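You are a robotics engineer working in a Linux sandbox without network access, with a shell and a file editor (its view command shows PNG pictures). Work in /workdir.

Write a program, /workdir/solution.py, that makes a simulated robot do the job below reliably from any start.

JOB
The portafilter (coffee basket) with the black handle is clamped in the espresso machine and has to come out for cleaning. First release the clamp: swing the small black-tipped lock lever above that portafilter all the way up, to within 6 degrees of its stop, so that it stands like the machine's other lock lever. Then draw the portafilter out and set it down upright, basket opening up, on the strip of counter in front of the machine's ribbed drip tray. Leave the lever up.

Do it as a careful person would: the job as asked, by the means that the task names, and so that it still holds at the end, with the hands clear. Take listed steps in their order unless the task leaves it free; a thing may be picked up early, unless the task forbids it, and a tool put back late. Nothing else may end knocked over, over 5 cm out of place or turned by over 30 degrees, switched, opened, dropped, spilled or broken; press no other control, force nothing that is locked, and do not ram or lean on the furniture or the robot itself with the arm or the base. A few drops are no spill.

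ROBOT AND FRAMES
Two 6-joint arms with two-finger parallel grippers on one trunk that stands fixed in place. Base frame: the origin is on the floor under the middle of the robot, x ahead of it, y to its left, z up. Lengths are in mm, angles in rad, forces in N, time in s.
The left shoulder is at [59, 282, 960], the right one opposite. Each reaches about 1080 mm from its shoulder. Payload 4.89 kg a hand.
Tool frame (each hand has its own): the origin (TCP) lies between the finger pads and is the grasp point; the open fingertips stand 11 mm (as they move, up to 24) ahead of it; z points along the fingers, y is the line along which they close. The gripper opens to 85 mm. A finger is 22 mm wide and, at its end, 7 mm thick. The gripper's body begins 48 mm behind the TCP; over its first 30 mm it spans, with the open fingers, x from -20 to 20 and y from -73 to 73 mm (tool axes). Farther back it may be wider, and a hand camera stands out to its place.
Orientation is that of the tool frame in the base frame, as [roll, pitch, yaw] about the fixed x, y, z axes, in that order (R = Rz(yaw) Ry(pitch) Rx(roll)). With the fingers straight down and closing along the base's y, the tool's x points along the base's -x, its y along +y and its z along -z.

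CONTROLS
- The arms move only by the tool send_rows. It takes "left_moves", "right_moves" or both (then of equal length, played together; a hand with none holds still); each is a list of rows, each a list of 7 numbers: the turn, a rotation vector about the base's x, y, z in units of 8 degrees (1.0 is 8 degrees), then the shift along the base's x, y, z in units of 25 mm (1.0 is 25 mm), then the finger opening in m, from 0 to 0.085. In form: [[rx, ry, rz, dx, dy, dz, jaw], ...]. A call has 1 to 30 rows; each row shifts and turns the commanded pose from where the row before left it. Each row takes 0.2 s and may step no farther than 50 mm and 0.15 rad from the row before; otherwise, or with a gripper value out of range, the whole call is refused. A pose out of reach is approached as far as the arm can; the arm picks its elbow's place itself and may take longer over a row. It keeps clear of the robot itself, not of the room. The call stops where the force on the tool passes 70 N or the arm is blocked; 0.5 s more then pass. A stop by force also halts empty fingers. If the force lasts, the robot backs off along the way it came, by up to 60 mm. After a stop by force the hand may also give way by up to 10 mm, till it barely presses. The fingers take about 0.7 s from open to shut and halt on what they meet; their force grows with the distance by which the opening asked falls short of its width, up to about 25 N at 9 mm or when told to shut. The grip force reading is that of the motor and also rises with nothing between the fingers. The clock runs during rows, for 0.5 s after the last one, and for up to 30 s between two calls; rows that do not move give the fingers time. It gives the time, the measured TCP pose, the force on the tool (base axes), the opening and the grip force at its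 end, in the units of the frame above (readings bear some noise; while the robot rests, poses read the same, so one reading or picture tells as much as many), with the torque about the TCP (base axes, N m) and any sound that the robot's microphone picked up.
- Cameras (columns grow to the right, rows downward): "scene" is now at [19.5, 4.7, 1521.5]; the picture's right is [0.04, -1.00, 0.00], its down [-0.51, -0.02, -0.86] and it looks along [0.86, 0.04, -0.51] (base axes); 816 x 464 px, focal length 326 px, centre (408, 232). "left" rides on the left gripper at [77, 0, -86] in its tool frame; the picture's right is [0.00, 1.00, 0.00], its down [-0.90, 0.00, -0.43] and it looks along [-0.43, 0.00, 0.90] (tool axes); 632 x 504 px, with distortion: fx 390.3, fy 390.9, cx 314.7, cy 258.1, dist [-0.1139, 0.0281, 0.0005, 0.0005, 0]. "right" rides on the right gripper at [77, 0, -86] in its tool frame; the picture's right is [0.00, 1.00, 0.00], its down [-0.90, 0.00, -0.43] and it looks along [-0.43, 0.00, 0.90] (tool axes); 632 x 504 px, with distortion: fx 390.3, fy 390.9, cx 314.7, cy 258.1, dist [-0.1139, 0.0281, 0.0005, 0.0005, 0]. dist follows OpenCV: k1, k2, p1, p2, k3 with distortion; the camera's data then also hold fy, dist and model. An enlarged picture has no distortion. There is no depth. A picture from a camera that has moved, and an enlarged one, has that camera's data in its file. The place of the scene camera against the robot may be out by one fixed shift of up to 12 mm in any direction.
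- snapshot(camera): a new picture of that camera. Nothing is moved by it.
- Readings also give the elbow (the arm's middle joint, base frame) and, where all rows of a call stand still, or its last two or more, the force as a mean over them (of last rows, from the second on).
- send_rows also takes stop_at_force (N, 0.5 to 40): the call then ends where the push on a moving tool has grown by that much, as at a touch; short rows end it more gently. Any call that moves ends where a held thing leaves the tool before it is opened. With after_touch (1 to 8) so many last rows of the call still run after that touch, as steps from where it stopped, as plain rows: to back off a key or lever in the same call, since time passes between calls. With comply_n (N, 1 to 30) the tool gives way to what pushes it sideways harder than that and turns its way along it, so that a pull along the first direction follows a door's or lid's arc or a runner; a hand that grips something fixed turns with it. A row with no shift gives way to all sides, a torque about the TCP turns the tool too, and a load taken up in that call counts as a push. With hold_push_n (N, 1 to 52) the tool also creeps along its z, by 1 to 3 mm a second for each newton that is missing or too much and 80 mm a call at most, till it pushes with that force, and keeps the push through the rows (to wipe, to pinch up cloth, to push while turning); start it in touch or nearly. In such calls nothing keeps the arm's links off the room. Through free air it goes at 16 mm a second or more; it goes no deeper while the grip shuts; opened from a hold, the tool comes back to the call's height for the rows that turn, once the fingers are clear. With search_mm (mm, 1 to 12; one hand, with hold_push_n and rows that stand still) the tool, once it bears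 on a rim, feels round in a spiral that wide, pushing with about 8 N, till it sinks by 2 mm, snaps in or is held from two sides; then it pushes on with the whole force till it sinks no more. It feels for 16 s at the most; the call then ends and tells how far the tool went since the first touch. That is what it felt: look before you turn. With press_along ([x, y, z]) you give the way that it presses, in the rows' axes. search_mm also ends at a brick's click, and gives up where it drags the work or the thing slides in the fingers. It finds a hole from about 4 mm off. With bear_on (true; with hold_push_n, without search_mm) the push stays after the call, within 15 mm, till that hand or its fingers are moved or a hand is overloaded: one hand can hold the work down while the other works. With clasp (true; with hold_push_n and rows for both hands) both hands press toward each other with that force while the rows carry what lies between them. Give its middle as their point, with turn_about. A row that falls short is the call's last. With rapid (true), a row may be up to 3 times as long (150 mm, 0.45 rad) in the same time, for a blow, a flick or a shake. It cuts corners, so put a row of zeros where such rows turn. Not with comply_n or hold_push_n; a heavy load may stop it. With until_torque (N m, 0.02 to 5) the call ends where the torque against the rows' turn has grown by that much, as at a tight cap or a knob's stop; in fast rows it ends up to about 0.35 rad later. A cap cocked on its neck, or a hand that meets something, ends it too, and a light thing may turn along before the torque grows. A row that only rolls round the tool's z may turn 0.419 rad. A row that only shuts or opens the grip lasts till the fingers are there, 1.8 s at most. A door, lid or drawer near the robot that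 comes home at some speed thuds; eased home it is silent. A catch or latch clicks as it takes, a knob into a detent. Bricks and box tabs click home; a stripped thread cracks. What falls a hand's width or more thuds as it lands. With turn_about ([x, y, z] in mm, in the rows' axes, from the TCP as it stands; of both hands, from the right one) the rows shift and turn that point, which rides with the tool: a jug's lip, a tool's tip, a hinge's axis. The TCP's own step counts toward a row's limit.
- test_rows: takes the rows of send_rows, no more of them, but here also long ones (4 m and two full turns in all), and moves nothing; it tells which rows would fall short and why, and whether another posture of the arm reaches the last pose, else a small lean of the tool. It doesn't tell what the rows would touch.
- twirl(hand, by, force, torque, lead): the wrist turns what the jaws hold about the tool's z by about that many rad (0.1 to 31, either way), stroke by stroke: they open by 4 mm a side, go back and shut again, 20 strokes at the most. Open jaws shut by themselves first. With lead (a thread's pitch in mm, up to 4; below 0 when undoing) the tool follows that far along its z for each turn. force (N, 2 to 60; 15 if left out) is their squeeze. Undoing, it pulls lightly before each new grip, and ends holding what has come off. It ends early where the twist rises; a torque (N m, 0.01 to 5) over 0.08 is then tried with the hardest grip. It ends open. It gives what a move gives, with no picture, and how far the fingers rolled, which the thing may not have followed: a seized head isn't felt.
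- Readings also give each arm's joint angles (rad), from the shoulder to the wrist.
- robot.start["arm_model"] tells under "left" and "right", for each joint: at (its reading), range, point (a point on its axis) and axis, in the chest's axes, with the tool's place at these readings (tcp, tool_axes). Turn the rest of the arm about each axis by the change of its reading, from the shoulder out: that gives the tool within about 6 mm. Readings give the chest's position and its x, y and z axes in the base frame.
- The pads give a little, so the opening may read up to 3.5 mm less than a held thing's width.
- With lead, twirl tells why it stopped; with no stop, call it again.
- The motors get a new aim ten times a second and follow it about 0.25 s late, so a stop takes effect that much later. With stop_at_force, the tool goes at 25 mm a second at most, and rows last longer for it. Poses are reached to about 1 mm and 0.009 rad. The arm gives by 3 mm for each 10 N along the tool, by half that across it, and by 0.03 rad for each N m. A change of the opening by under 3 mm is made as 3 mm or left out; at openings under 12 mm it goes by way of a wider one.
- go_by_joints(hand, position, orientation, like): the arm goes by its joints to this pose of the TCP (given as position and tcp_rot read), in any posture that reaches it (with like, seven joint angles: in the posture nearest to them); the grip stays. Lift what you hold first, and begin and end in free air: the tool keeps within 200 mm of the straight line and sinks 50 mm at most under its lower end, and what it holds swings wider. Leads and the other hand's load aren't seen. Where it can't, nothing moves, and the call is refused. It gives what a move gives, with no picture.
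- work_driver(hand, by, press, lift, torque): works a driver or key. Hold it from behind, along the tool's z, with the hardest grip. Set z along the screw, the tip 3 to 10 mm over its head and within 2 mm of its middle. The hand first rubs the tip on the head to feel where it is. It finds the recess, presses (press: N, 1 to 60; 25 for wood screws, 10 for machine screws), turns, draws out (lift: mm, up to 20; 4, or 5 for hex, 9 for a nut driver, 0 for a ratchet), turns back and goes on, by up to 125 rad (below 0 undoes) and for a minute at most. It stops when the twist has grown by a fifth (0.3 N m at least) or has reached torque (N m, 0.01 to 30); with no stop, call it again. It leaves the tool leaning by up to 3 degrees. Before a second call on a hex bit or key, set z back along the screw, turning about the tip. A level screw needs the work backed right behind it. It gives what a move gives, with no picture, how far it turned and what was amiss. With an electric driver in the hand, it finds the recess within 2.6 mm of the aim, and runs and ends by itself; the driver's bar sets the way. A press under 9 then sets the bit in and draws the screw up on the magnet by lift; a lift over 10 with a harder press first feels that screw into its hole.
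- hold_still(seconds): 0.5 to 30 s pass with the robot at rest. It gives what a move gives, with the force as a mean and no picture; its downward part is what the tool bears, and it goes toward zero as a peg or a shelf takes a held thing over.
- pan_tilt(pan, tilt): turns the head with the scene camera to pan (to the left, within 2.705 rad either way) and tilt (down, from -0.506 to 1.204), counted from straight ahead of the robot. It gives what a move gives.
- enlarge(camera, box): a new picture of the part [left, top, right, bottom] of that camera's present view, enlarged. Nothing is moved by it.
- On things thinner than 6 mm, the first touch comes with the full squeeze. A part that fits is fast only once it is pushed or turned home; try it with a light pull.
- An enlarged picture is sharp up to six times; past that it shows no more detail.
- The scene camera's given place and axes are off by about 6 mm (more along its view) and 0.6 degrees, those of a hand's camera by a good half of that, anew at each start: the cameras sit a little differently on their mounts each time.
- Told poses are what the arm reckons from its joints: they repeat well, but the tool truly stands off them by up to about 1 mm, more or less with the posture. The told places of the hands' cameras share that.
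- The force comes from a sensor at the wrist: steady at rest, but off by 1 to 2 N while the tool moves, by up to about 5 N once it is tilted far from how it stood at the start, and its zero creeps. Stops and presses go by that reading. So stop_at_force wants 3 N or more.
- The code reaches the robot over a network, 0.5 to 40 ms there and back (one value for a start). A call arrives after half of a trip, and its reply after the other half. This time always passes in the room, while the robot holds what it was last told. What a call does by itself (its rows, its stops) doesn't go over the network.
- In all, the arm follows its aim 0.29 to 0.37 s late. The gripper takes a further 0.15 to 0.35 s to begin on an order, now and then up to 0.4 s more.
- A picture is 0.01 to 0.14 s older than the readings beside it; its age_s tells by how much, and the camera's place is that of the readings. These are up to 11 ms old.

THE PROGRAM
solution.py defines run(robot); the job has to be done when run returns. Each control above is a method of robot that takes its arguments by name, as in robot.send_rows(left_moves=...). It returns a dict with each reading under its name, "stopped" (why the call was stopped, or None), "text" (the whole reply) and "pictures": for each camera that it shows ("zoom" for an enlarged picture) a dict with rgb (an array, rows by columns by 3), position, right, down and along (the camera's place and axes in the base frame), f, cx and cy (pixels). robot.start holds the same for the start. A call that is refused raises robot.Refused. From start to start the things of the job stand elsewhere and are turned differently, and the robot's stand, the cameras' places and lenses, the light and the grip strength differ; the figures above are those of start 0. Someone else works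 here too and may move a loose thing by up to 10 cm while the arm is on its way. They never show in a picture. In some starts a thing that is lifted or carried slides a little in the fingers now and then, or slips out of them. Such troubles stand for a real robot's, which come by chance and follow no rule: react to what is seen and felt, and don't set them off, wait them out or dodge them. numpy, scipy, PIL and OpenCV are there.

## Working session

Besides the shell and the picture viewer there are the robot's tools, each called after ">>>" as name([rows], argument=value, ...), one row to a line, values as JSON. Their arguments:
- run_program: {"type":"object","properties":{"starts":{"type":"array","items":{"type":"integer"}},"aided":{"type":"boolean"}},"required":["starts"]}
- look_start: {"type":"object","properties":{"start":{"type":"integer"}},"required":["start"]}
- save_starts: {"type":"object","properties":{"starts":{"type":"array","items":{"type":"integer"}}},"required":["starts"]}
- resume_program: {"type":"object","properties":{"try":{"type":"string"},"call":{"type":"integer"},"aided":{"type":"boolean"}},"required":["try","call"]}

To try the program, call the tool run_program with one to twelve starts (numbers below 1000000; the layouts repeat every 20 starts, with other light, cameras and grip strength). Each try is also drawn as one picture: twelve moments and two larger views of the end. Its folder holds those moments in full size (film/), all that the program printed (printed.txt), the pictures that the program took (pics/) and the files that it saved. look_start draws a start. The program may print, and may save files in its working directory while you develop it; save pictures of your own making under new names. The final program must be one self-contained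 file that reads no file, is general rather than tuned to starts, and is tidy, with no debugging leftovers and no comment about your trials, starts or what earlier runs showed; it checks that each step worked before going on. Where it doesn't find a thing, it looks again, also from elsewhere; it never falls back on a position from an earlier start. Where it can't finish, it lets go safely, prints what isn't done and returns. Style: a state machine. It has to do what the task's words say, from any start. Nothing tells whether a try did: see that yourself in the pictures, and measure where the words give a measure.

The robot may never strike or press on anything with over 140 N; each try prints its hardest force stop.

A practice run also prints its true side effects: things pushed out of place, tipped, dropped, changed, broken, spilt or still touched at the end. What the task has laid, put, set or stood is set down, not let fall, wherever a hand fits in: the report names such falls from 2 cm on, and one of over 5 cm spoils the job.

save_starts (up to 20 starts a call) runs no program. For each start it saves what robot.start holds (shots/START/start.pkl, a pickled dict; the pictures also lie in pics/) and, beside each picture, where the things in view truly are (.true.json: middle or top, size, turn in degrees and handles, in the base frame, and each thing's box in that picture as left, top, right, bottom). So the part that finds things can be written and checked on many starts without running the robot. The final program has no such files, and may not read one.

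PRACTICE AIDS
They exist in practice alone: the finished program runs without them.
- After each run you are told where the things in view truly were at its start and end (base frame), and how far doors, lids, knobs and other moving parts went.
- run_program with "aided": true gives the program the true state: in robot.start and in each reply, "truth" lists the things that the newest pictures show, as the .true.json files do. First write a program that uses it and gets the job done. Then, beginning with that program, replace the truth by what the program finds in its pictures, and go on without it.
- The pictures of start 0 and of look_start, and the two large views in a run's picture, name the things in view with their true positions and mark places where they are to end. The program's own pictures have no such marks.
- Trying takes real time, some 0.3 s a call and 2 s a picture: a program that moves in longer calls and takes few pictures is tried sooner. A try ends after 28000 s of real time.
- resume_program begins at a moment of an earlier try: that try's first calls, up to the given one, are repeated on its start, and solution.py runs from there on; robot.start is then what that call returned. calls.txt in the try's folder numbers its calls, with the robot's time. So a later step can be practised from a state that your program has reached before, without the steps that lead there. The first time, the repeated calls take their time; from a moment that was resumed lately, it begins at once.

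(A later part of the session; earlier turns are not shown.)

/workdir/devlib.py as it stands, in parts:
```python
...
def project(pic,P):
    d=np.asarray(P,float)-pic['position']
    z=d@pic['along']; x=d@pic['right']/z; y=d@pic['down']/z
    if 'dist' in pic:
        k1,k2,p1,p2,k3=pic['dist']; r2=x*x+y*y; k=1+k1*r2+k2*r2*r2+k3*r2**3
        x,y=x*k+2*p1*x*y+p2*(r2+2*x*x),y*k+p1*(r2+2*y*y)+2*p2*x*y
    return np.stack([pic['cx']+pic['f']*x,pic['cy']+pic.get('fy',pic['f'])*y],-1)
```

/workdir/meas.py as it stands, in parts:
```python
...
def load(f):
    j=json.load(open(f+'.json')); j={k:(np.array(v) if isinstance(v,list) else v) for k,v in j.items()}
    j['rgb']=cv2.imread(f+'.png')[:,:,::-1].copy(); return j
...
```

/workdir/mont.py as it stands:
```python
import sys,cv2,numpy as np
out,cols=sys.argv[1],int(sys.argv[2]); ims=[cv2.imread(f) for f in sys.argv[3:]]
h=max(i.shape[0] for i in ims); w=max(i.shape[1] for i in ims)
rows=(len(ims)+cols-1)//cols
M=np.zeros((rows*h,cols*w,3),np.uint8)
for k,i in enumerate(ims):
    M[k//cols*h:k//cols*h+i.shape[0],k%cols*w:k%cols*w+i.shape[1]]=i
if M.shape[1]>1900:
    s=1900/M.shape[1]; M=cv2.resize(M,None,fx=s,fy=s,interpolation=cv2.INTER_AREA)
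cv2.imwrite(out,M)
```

View /workdir/v/a.png

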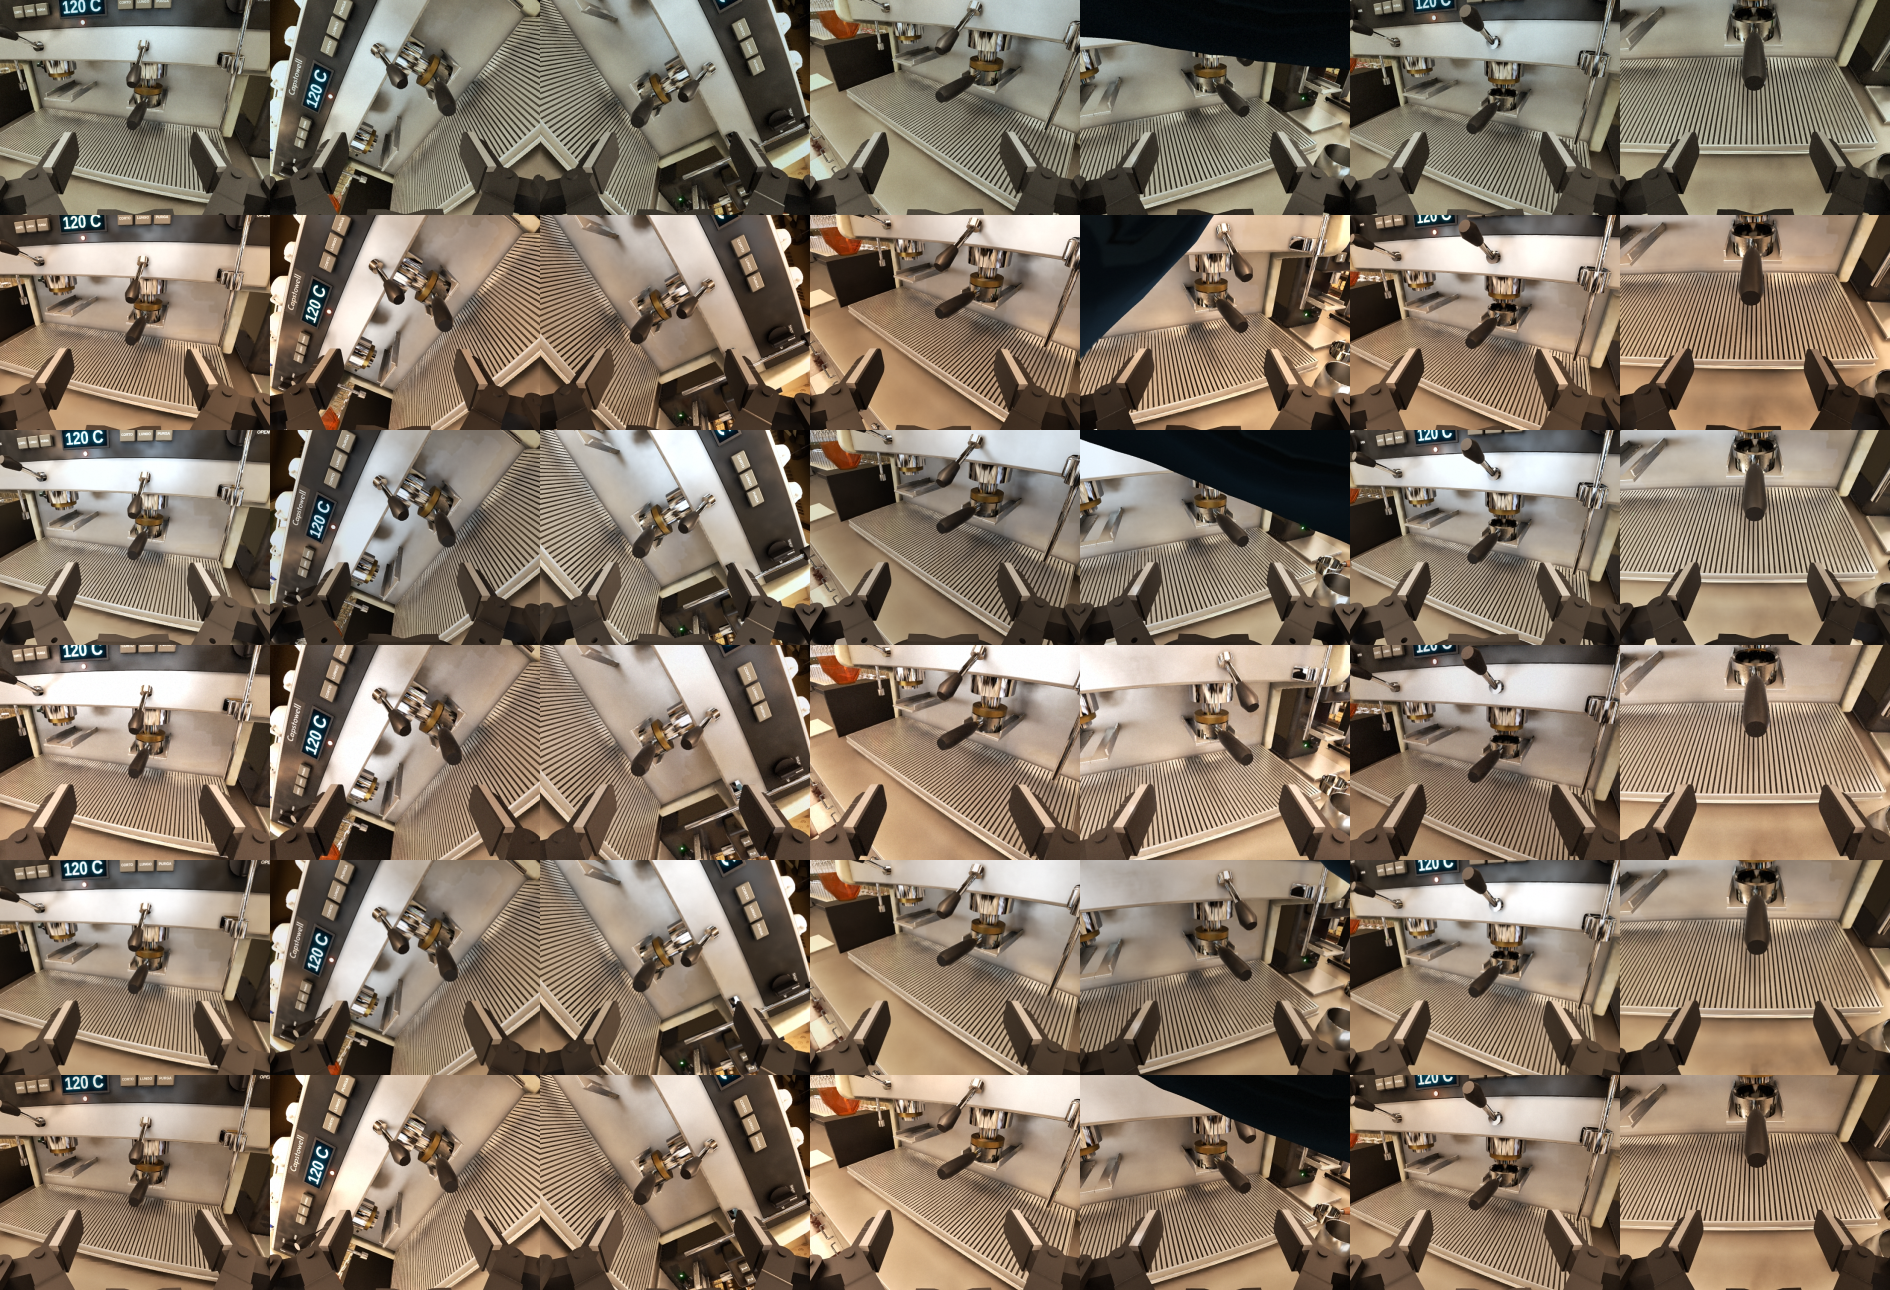

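```bash
cd /workdir && ls runs/009_start26/film; cat runs/009_start26/pics/018_right.json; python mont.py v/a.png 3 runs/009_start*/pics/018_right.png
```

```text
00_0s.png
01_5s.png
02_5s.png
03_6s.png
04_14s.png
05_21s.png
06_21s.png
07_26s.png
08_31s.png
09_37s.png
10_37s.png
11_37s.png
{"position": [359.3, -4.1, 1318.2], "right": [-0.3383, -0.9411, -0.0019], "down": [-0.4768, 0.1732, -0.8618], "along": [0.8113, -0.2907, -0.5073], "f": 390.3, "cx": 314.7, "cy": 258.1, "fy": 390.9, "dist": [-0.1139, 0.0281, 0.0005, 0.0005, 0], "model": "radial", "age_s": 0.025}
```

View /workdir/runs/009_start26/film.png

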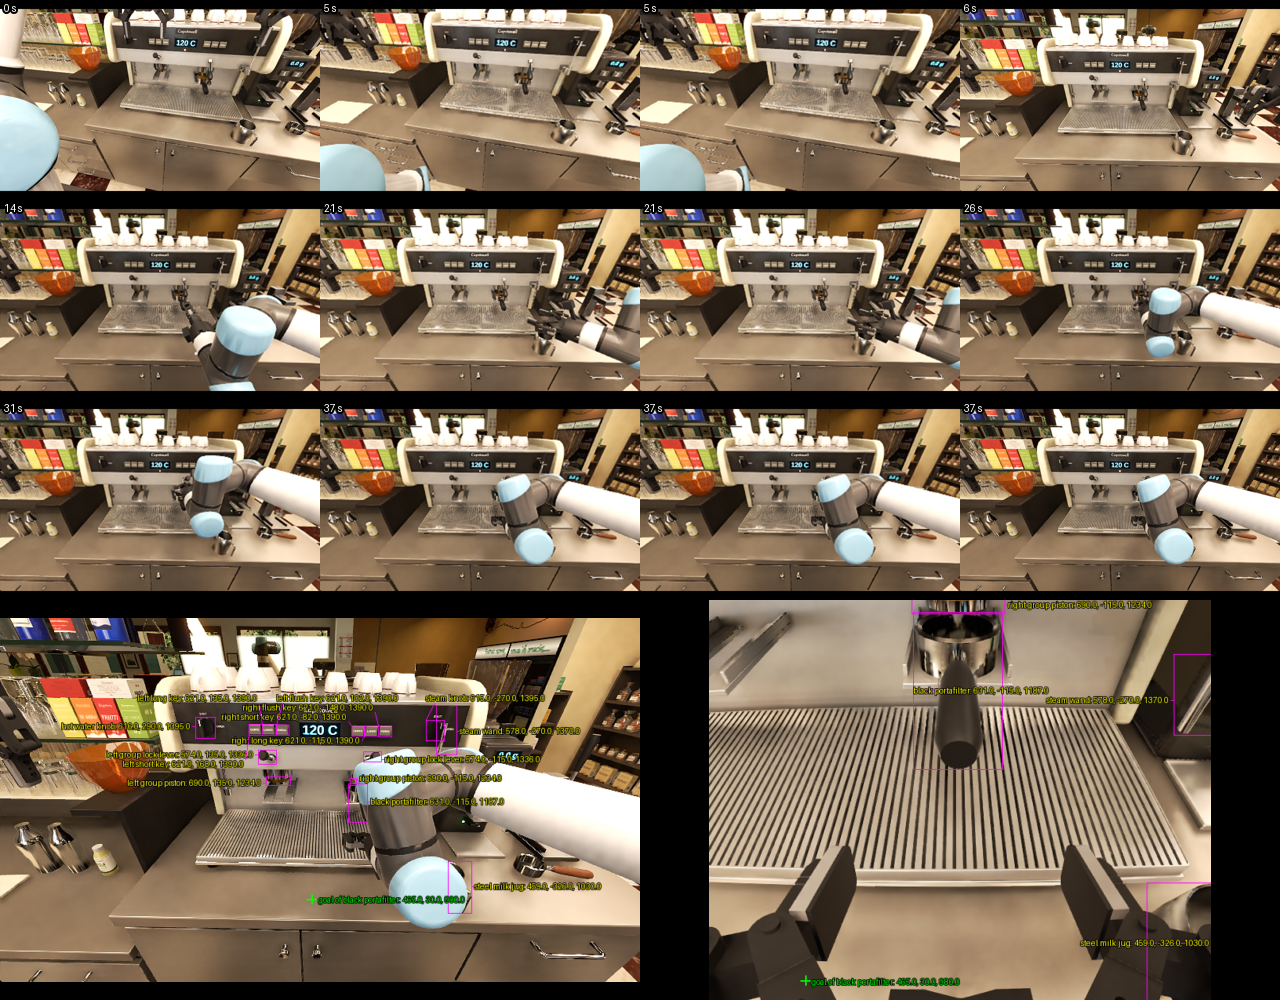

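```bash
cd /workdir && cat > t1.py <<'E'
import pickle,glob,cv2,numpy as np
rows=[]
for f in sorted(glob.glob('runs/008_*')):
    fs=sorted(glob.glob(f+'/pics/*.png'))[3:]
    rows.append(np.hstack([cv2.resize(cv2.imread(g),(160,120),interpolation=cv2.INTER_AREA) for g in fs]))
cv2.imwrite('v/b.png',np.vstack(rows))
E
python t1.py
```

```text
(no output)
```

View /workdir/v/b.png

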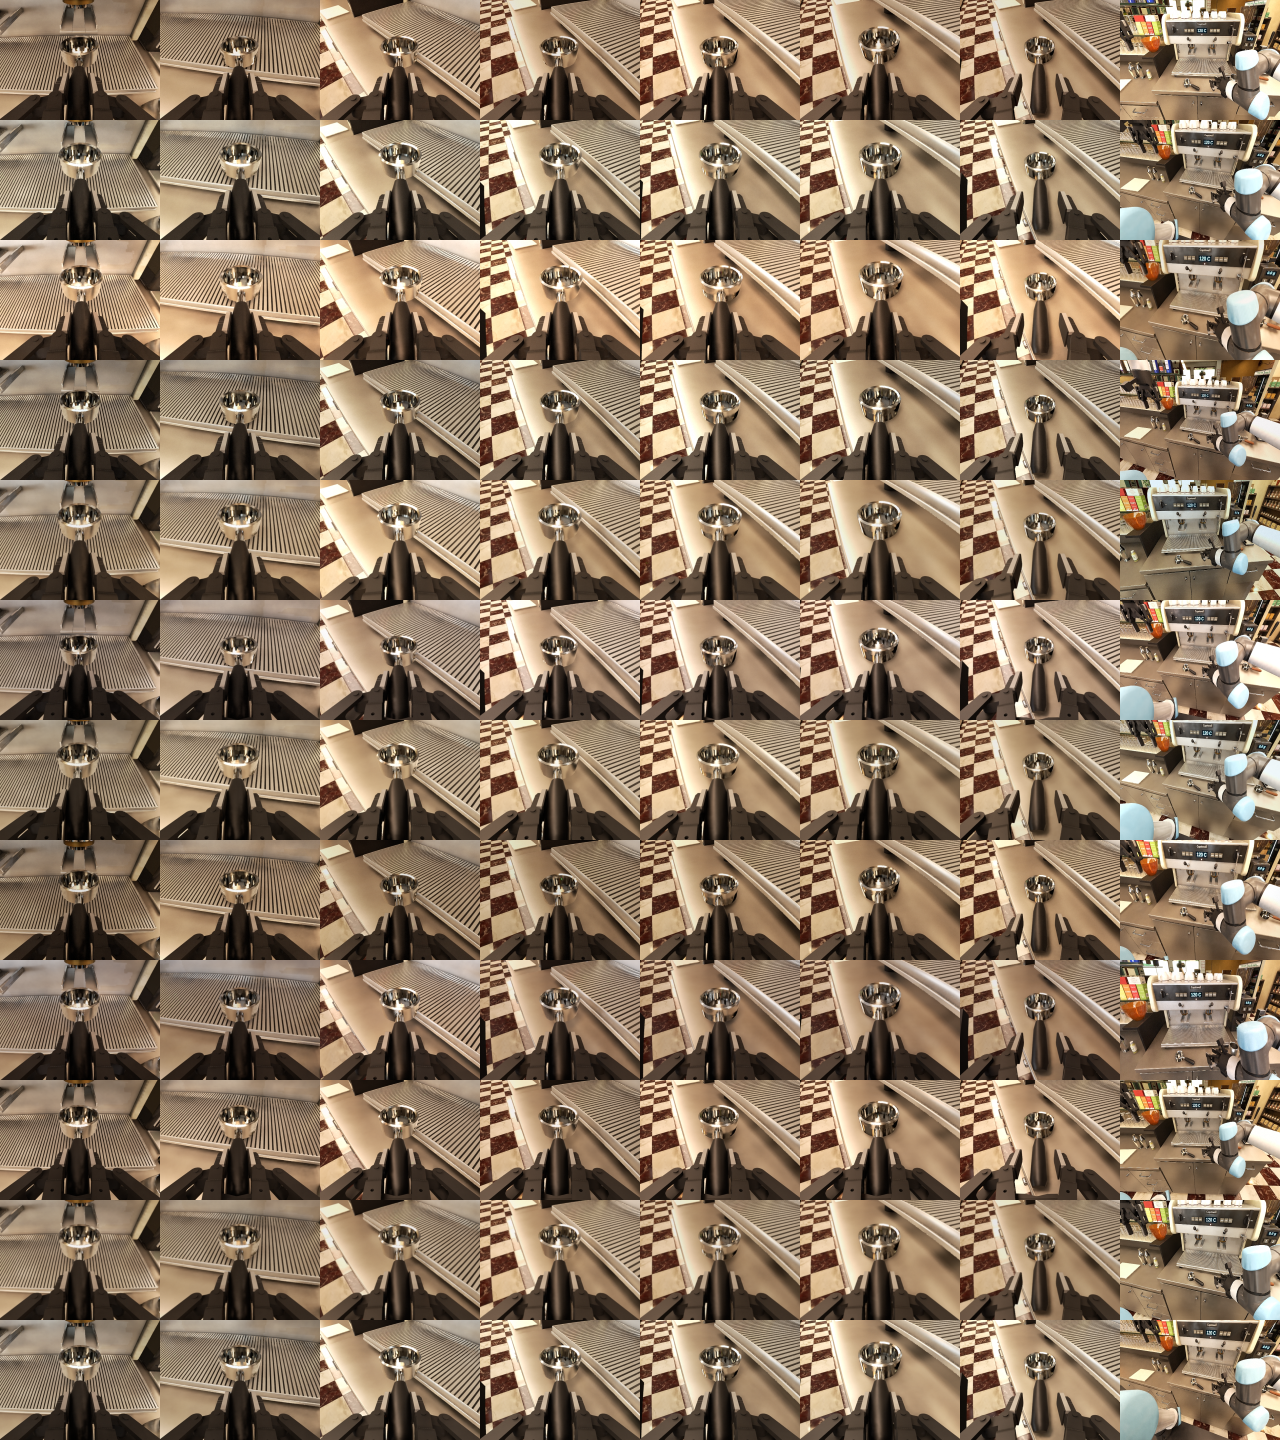

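View /workdir/v/a.png

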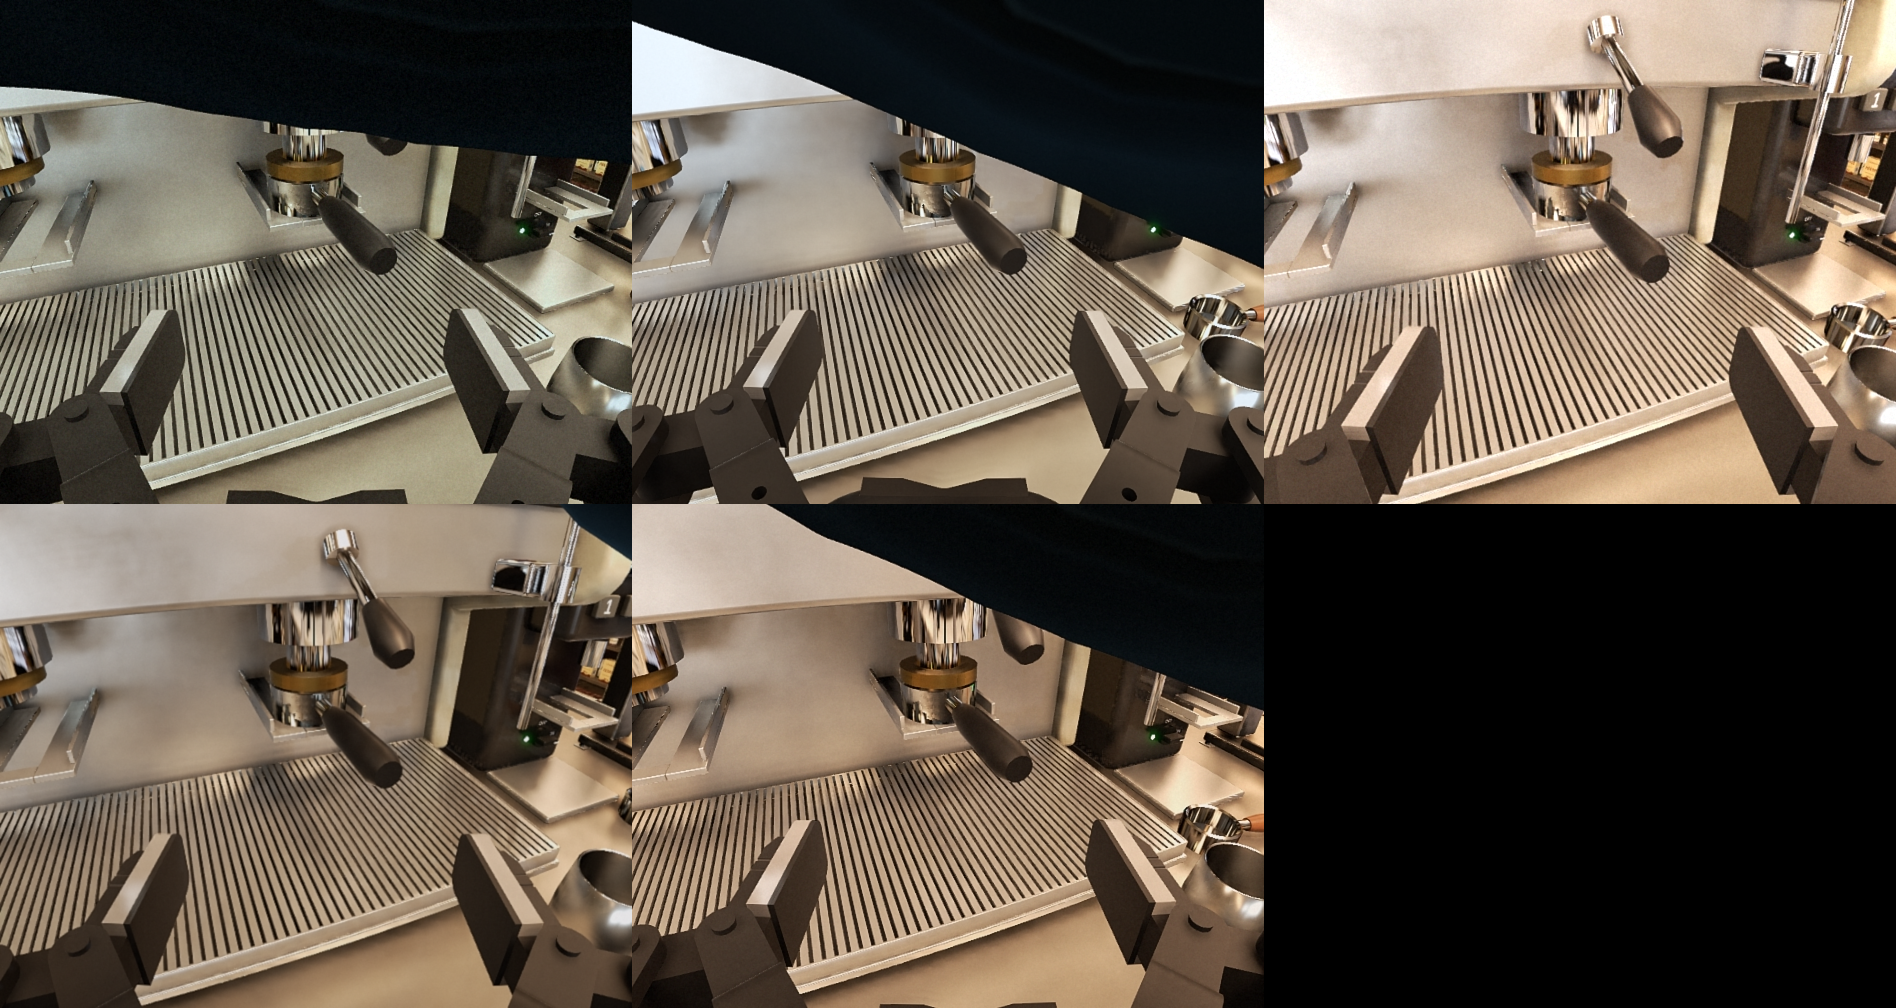

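```bash
cd /workdir && cat > t2.py <<'E'
import pickle,glob,cv2,numpy as np
from devlib import project
out=[]
D=pickle.load(open('runs/009_start35/data.pkl','rb'))
for d in D:
    if d['tag'] not in('zoom','v2','v3'): continue
    y,z=np.meshgrid(np.arange(420,-420,-.5),np.arange(170,-60,-.5))
    P=np.stack([0*y+3,y,z],-1)+d['O']
    u=project(d['pic'],P).astype(np.float32)
    im=cv2.remap(d['pic']['rgb'][:,:,::-1].copy(),u[...,0],u[...,1],cv2.INTER_CUBIC)
    for yy in range(-400,401,50):
        cv2.line(im,(int((420-yy)*2),0),(int((420-yy)*2),8),(0,255,0),1); cv2.putText(im,str(yy),(int((420-yy)*2)-10,20),0,.4,(0,255,0))
    for zz in range(-50,151,25):
        cv2.line(im,(0,int((170-zz)*2)),(8,int((170-zz)*2)),(0,255,0),1); cv2.putText(im,str(zz),(10,int((170-zz)*2)+4),0,.4,(0,255,0))
    out.append(im)
cv2.imwrite('v/a.png',np.vstack(out))
for f in sorted(glob.glob('runs/009_*/data.pkl')):
    d=pickle.load(open(f,'rb'))[2]; p,R=d['tool']; c=d['pic']
    print(R.T@(c['position']-p),R.T@c['along'],R.T@c['right'],c['f'],c['cx'],c['cy'],c['dist'],c['rgb'].shape)
for k in range(20):
    s=pickle.load(open(f'shots/{k}/start.pkl','rb')); c=s['pictures']['right']
    from scipy.spatial.transform import Rotation as Rot
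    R=Rot.from_euler('xyz',s['right_tcp_rot']).as_matrix();p=np.array(s['right_position'])
    print(k,R.T@(c['position']-p),R.T@c['along'],R.T@c['right'],c['f'],c['dist'][:2],p,s['left_position'],s['head pan, tilt'],s['pictures']['scene']['f'],s['pictures']['scene'].get('dist'))
E
python t2.py
```

```text
[ 75.8   -0.   -85.34] [-0.43 -0.    0.9 ] [-0.  1.  0.] 390.3 314.7 258.1 [-0.11  0.03  0.    0.    0.  ] (504, 632, 3)
[ 75.7   -0.1  -85.19] [-0.43  0.    0.9 ] [-0.  1. -0.] 390.3 314.7 258.1 [-0.11  0.03  0.    0.    0.  ] (504, 632, 3)
[ 75.59  -0.46 -84.05] [-0.43  0.    0.9 ] [ 0.  1. -0.] 390.3 314.7 258.1 [-0.11  0.03  0.    0.    0.  ] (504, 632, 3)
[ 75.9   -0.16 -84.94] [-0.43  0.    0.9 ] [ 0.  1. -0.] 390.3 314.7 258.1 [-0.11  0.03  0.    0.    0.  ] (504, 632, 3)
[ 75.81  -0.27 -84.92] [-0.43 -0.    0.9 ] [-0.  1. -0.] 390.3 314.7 258.1 [-0.11  0.03  0.    0.    0.  ] (504, 632, 3)
[ 75.8   -0.53 -85.32] [-0.43  0.    0.9 ] [ 0.  1. -0.] 390.3 314.7 258.1 [-0.11  0.03  0.    0.    0.  ] (504, 632, 3)
0 [ 75.9    0.01 -84.8 ] [-0.43  0.    0.9 ] [ 0.  1. -0.] 390.3 [-0.11  0.03] [ 333.3 -199.9 1457.9] [512.9, 281.4, 1229.2] [0.045, 0.534] 325.9 None
1 [ 76.14  -0.4  -85.13] [-0.43  0.    0.9 ] [ 0.  1. -0.] 390.3 [-0.11  0.03] [ 337.8 -191.1 1457.7] [365.2, 130.7, 1458.1] [0.204, 0.651] 288.8 None
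2 [ 76.1   -0.08 -85.1 ] [-0.43 -0.    0.9 ] [-0.  1.  0.] 390.3 [-0.11  0.03] [ 368.2 -122.3 1457.5] [353.3, 159.6, 1458.0] [0.138, 0.696] 289.3 None
3 [ 75.97   0.13 -84.95] [-0.43 -0.    0.9 ] [-0.  1. -0.] 390.3 [-0.11  0.03] [ 369.4 -119.  1457.3] [346.2, 175.0, 1457.5] [0.243, 0.7] 309.5 None
4 [ 76.07   0.3  -84.95] [-0.43 -0.    0.9 ] [-0.  1.  0.] 390.3 [-0.11  0.03] [ 364.4 -133.7 1457.2] [333.7, 198.1, 1457.7] [0.258, 0.585] 378.7 None
5 [ 76.    -0.38 -85.4 ] [-0.43  0.    0.9 ] [0. 1. 0.] 390.3 [-0.11  0.03] [ 371.8 -111.  1457.2] [362.7, 139.1, 1457.7] [0.154, 0.62] 369.6 None
6 [ 75.97  -0.26 -84.85] [-0.43  0.    0.9 ] [-0.  1. -0.] 390.3 [-0.11  0.03] [ 318.1 -222.2 1457.4] [367.8, 124.1, 1457.9] [-0.037, 0.476] 346.5 None
7 [ 76.1   -0.17 -85.  ] [-0.43  0.    0.9 ] [ 0.  1. -0.] 390.3 [-0.11  0.03] [ 347.8 -172.4 1457.7] [353.1, 160.4, 1457.9] [0.023, 0.616] 281.1 None
8 [ 75.9   -0.47 -84.8 ] [-0.43  0.    0.9 ] [-0.  1. -0.] 390.3 [-0.11  0.03] [ 336.4 -193.2 1457.8] [370.1, 114.9, 1457.6] [0.215, 0.595] 361.9 None
9 [ 76.1   -0.09 -85.3 ] [-0.43 -0.    0.9 ] [0. 1. 0.] 390.3 [-0.11  0.03] [ 353.3 -159.9 1457.8] [366.4, 125.1, 1457.9] [0.234, 0.747] 279.2 None
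10 [ 75.87  -0.17 -85.05] [-0.43 -0.    0.9 ] [-0.  1. -0.] 390.3 [-0.11  0.03] [ 350.4 -165.6 1457.3] [350.8, 163.5, 1457.4] [0.199, 0.599] 372.6 None
11 [ 76.     0.38 -85.2 ] [-0.43 -0.    0.9 ] [-0.  1.  0.] 390.3 [-0.11  0.03] [ 350.5 -167.1 1457.7] [336.7, 193.4, 1457.8] [0.201, 0.501] 292.6 None
12 [ 76.    -0.16 -84.8 ] [-0.43  0.    0.9 ] [ 0.  1. -0.] 390.3 [-0.11  0.03] [ 336.7 -192.3 1458.1] [360.3, 144.7, 1457.7] [0.113, 0.63] 309.9 None
13 [ 76.1    0.18 -84.8 ] [-0.43 -0.    0.9 ] [-0.  1. -0.] 390.3 [-0.11  0.03] [ 370.3 -115.9 1458. ] [366.0, 129.8, 1457.3] [-0.009, 0.641] 315.9 None
14 [ 75.9   -0.12 -84.8 ] [-0.43  0.    0.9 ] [0. 1. 0.] 390.3 [-0.11  0.03] [ 371.9 -110.1 1457.6] [348.3, 170.9, 1458.1] [0.281, 0.559] 382.3 None
15 [ 76.    0.2 -85.3] [-0.43 -0.    0.9 ] [-0.  1.  0.] 390.3 [-0.11  0.03] [ 336.2 -193.8 1480.2] [378.9, 83.5, 1457.6] [-0.091, 0.552] 343.3 None
16 [ 75.7   -0.09 -84.8 ] [-0.43  0.    0.9 ] [-0.  1. -0.] 390.3 [-0.11  0.03] [ 353.7 -159.3 1457.7] [370.4, 114.7, 1458.3] [-0.009, 0.675] 300.5 None
17 [ 75.9   -0.28 -85.1 ] [-0.43  0.    0.9 ] [ 0.  1. -0.] 390.3 [-0.11  0.03] [ 366.2 -128.1 1457.6] [363.4, 136.0, 1457.6] [0.265, 0.639] 361.4 None
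18 [ 75.63  -0.16 -85.15] [-0.43  0.    0.9 ] [ 0.  1. -0.] 390.3 [-0.11  0.03] [ 373.9 -103.2 1458. ] [358.7, 150.0, 1457.9] [0.148, 0.609] 307.6 None
19 [ 75.9   -0.06 -84.9 ] [-0.43  0.    0.9 ] [ 0.  1. -0.] 390.3 [-0.11  0.03] [ 331.2 -201.9 1457.8] [373.7, 104.9, 1457.5] [0.042, 0.6] 368.6 None
```

View /workdir/v/a.png

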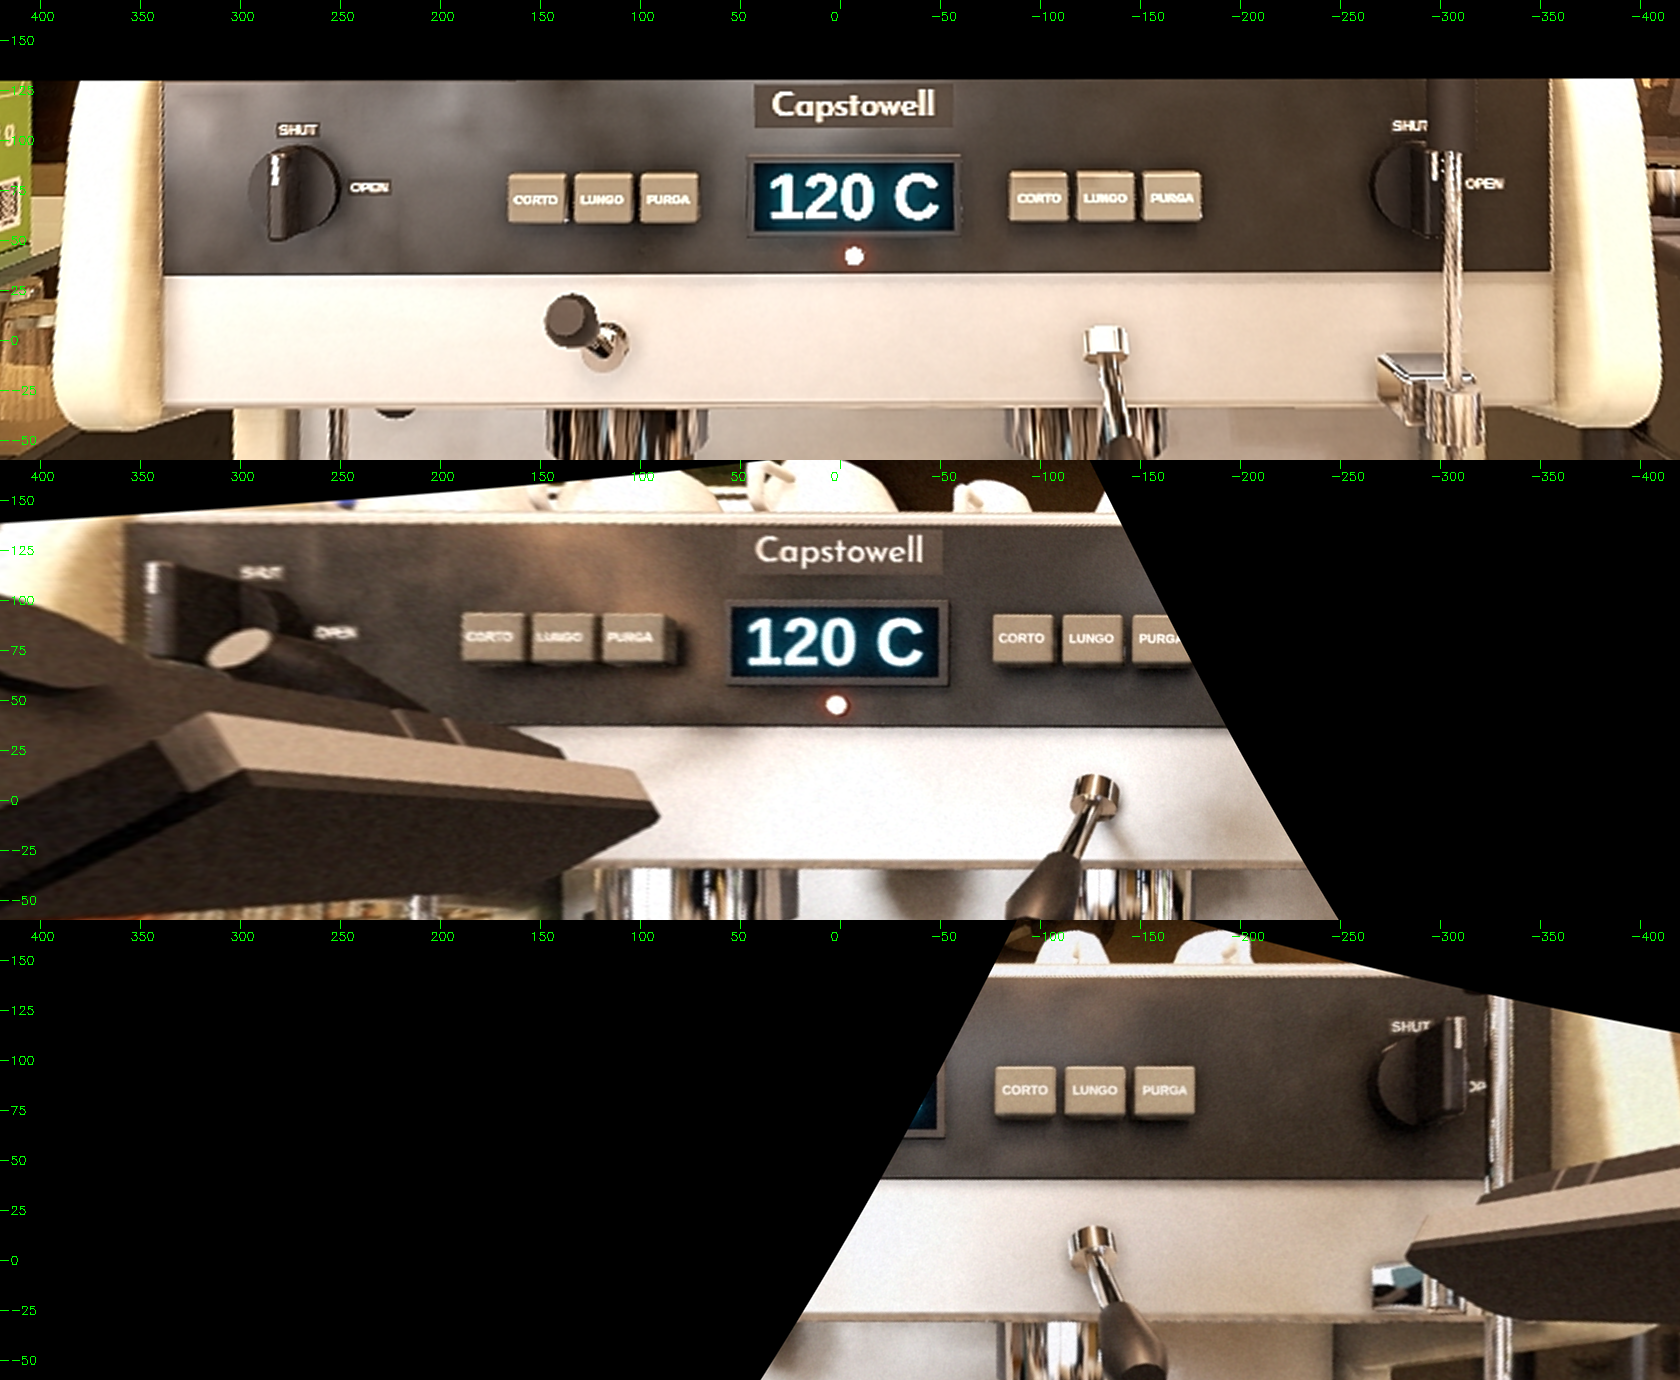

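```bash
cd /workdir && cat > vis.py <<'E'
import cv2, numpy as np
from scipy.optimize import least_squares
from scipy.spatial.transform import Rotation

def turn(v): return Rotation.from_rotvec(v).as_matrix()
def yawed(deg): return turn([0,0,np.radians(deg)])

class Picture:
    def __init__(self, shot):
        self.rgb = np.asarray(shot['rgb'])
        self.place = np.array(shot['position'], float)
        self.axes = np.column_stack([shot['right'], shot['down'], shot['along']])
        self.focal = np.array([shot['f'], shot.get('fy', shot['f'])])
        self.centre = np.array([shot['cx'], shot['cy']]) - 0.5
        self.dist = shot.get('dist', np.zeros(5))
        grey = self.rgb.mean(axis=2).astype(np.float32)
        self.shade = np.log(cv2.GaussianBlur(grey, (0, 0), 0.8) + 40)

    def project(self, points, mount=np.zeros(6)):
        local = ((points - self.place) @ self.axes - mount[:3]) @ turn(np.radians(mount[3:]))
        depth = np.maximum(local[..., 2], 1)
        x, y = local[..., 0] / depth, local[..., 1] / depth
        k1, k2, p1, p2, k3 = self.dist
        r2 = np.minimum(x * x + y * y, 4)
        k = 1 + r2 * (k1 + r2 * (k2 + r2 * k3))
        bent = [x * k + 2 * p1 * x * y + p2 * (r2 + 2 * x * x), y * k + p1 * (r2 + 2 * y * y) + 2 * p2 * x * y]
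        return np.stack(bent, axis=-1) * self.focal + self.centre

    def sample(self, pixels):
        return cv2.remap(self.shade, np.clip(pixels,-9,9999).astype(np.float32), None, cv2.INTER_LINEAR, borderValue=np.nan)

def lathe(profile, n=24):
    a = np.linspace(0, 2*np.pi, n, endpoint=False)
    return np.concatenate([np.column_stack([np.full(n, s), r*np.cos(a), r*np.sin(a)]) for s, r in profile])

def hull_edges(px):
    i = cv2.convexHull(px.astype(np.float32), returnPoints=False).ravel()
    return np.column_stack([i, np.roll(i, -1)])

class Match:
    def __init__(self, picture, px, edges, reach, gap=4):
        if edges is None: edges = hull_edges(px)
        run = px[edges[:,1]] - px[edges[:,0]]
        length = np.linalg.norm(run, axis=1)
        used=np.minimum(length,60)
        ends = np.cumsum(used)
        at = np.arange(gap/2, ends[-1], gap)
        k = np.searchsorted(ends, at)
        self.ends = edges[k]; self.share = (1-(ends[k]-at)/used[k])[:,None]
        self.normal = run[k][:, ::-1] * [1, -1] / length[k,None]
        base = self.points(px)
        offs = np.arange(-reach-5, reach+3)
        prof = picture.sample(base[:,None] + offs[:,None]*self.normal[:,None])
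        self.seen = np.isfinite(prof).all(axis=1)
        prof = np.nan_to_num(prof)
        win = np.lib.stride_tricks.sliding_window_view(prof, 8, axis=1)
        step = win[...,6:].mean(-1) - win[...,:5].max(-1)
        best = (step*(1-0.5*(np.arange(-reach,reach+1)/reach)**2)).argmax(1)
        rows=np.arange(len(best))
        slope = np.maximum(np.diff(win[rows,best,3:],axis=1),1e-4)**2
        shift = best-reach + slope@np.array([-1.5,-.5,.5,1.5])/slope.sum(1)
        self.found = self.seen & (step[rows,best] > 0.12)
        self.target = base + shift[:,None]*self.normal
    def points(self, px):
        return px[self.ends[:,0]]*(1-self.share) + px[self.ends[:,1]]*self.share
    def errors(self, px):
        return ((self.points(px)-self.target)*self.normal).sum(1)[self.found]
    def support(self, px):
        return (np.abs(self.errors(px))<1.5).sum()/max(self.seen.sum(),10)

def fit(parts, guess, spread, reaches=(10,6,4,3)):
    guess=np.array(guess,float); spread=np.array(spread,float); u=np.zeros(len(guess))
    for reach in reaches:
        matches=[Match(*part,reach) for part in parts(guess+u*spread)]
        def errors(u): return np.concatenate([m.errors(part[1]) for m,part in zip(matches,parts(guess+u*spread))])
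        e0=errors(u)
        J=np.column_stack([(errors(u+d)-e0)/1e-3 for d in 1e-3*np.eye(len(u))])
        step=np.zeros(len(u))
        for _ in range(15):
            w=0.25/(1+((e0+J@step)/(reach/4))**2)
            step=-np.linalg.solve((J.T*w)@J+np.eye(len(u)),(J.T*w)@e0+u)
        u=u+step
    x=guess+u*spread
    fit.matches=matches
    return x,[m.support(part[1]) for m,part in zip(matches,parts(x))]

def draw(parts,x,s=2):
    ims={}
    for m,(pic,px,_) in zip(fit.matches,parts(x)):
        im=ims.setdefault(id(pic),cv2.resize(pic.rgb[:,:,::-1],None,fx=s,fy=s,interpolation=cv2.INTER_CUBIC))
        P=m.points(px); e=((P-m.target)*m.normal).sum(1)
        for p,ok,sn,ee in zip(P,m.found,m.seen,e):
            if sn: cv2.circle(im,tuple(np.round((p+.5)*s-.5).astype(int)),1,(0,255,0) if ok and abs(ee)<1.5 else (0,0,255),-1)
    return list(ims.values())
E
cat > ba.py <<'E'
import pickle,glob,sys
from vis import *
np.set_printoptions(precision=2,suppress=True,linewidth=200)
runs=[]
for f in sorted(glob.glob('runs/009_*/data.pkl')):
    D=pickle.load(open(f,'rb')); runs.append((D[0]['O'],[(d['tag'],Picture(d['pic'])) for d in D if d['cam']=='right']))
def seg(lines):
    V=[];E=[]
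    for a,b,n in lines:
        k=len(V); V+=list(np.linspace(a,b,n+1)); E+=[(k+i,k+i+1) for i in range(n)]
    return np.array(V),np.array(E)
def front(m):
    px,lo,hi,kx,kz,kw,kh,tx,tz=m
    L=[((px,-250,lo),(px,250,lo),10),((px,250,hi),(px,-250,hi),10)]
    for y in (-158,-125,-92,92,125,158):
        c=[(kx,y+kw,kz+kh),(kx,y+kw,kz-kh),(kx,y-kw,kz-kh),(kx,y-kw,kz+kh)]
        L+=[(c[1],c[2],1),(c[3],c[0],1)]
        if y in(-92,158): L+=[(c[0],c[1],1)]
        if y in(92,-158): L+=[(c[2],c[3],1)]
    return seg(L)
m0=[3,35,138,-6,75,15,12,0,0, -31.3,23.5, 53,7.3,86,12.5,97,8,70,10.5, -126,-86,10,-74,14,13,11.5,19,7.5,0]
sp=[3,3,3,.5,1,1,1,1,1, 1,1, 3,1,3,1,3,1,.1,1, 2,2,1,3,1,1,1,3,1,1]
N=len(m0)
def parts(x):
    m=x[:N]; V,E=front(m[:9]); K=lathe([(-m[11],m[12]),(-m[13],m[14]),(-m[15],m[16]),(-m[17],m[18])])
    H=lathe([(m[20],m[21]),(m[22],m[23]),(-43,m[24]),(-3,m[25]),(m[26],m[27])])@turn([0,np.radians(m[28]),0]).T+[0,-125,m[19]]
    out=[]
    for i,(O,pics) in enumerate(runs):
        mt=x[N+6*i:N+6*i+6]
        for tag,p in pics:
            a=m[10] if tag in('up','pre') else m[9]
            if tag not in ('pre','v5','v4'): out.append((p,p.project(V+O,mt),E))
            if tag not in ('pre','v5'): out.append((p,p.project(K@turn([0,np.radians(a),0]).T+O+[0,-125,0],mt),None))
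            out.append((p,p.project(H+O,mt),None))
    return out
g=np.r_[m0,np.zeros(6*len(runs))]
x,s=fit(parts,g,np.r_[np.array(sp)*.01,[3,3,3,.4,.4,.4]*len(runs)],(16,12,8,5))
x[:N]=m0
x,s=fit(parts,x,np.r_[sp,[3,3,3,.4,.4,.4]*len(runs)],(6,4,3,3,3))
print(x[:9],x[9:11],x[11:19],x[19:N]); print(x[N:].reshape(-1,6)); print(np.array(s).reshape(len(runs),-1))
ims=draw(parts,x,1.5)
cv2.imwrite('v/a.png',np.vstack([np.hstack([ims[21],ims[22]]),np.hstack([ims[26],ims[27]])]))
np.save('ba.npy',x)
E
time python ba.py
```

```text
[  5.19  35.7  135.19  -4.98  76.04  14.33  11.41   0.     0.  ] [-31.23  23.9 ] [58.82  7.09 87.91 11.49 99.52  7.61 70.    8.92] [-124.77  -86.01    9.63  -72.87   13.07   12.71   11.08   14.35    6.27    0.05]
[[ -1.37   2.66  -5.15  -0.29   0.46   0.23]
 [  2.97   2.18  -4.94  -0.06   0.07  -0.08]
 [ -0.06   1.11 -11.19  -0.34   0.01  -0.11]
 [ -2.52   0.46   8.45   0.24   0.01  -0.08]
 [ -1.53  -2.09  -0.62   0.21  -0.07  -0.12]
 [ -4.72   1.35  -4.27   0.02   0.45   0.1 ]]
[[0.96 0.92 0.87 0.97 0.88 0.89 1.   0.7  0.82 0.84 0.93 0.91 0.88 0.71 0.87 0.88]
 [0.82 0.76 0.76 0.88 0.67 0.89 0.9  0.35 0.37 0.89 0.82 0.93 0.77 0.27 1.   0.76]
 [0.96 0.92 0.91 0.97 0.98 0.85 1.   0.67 0.79 0.86 1.   0.88 0.9  0.73 0.87 0.79]
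 [0.95 0.92 0.91 0.96 0.96 0.89 0.99 0.69 0.85 0.96 0.98 0.95 0.88 0.76 0.95 0.69]
 [0.95 0.95 0.89 0.97 0.93 0.75 0.99 0.73 0.84 0.91 0.92 0.95 0.9  0.74 0.93 0.82]
 [0.95 0.92 0.84 0.96 0.98 0.89 1.   0.65 0.82 0.75 0.97 0.71 0.89 0.71 0.96 0.79]]
real	0m5.088s
user	0m6.321s
sys	0m0.235s
```

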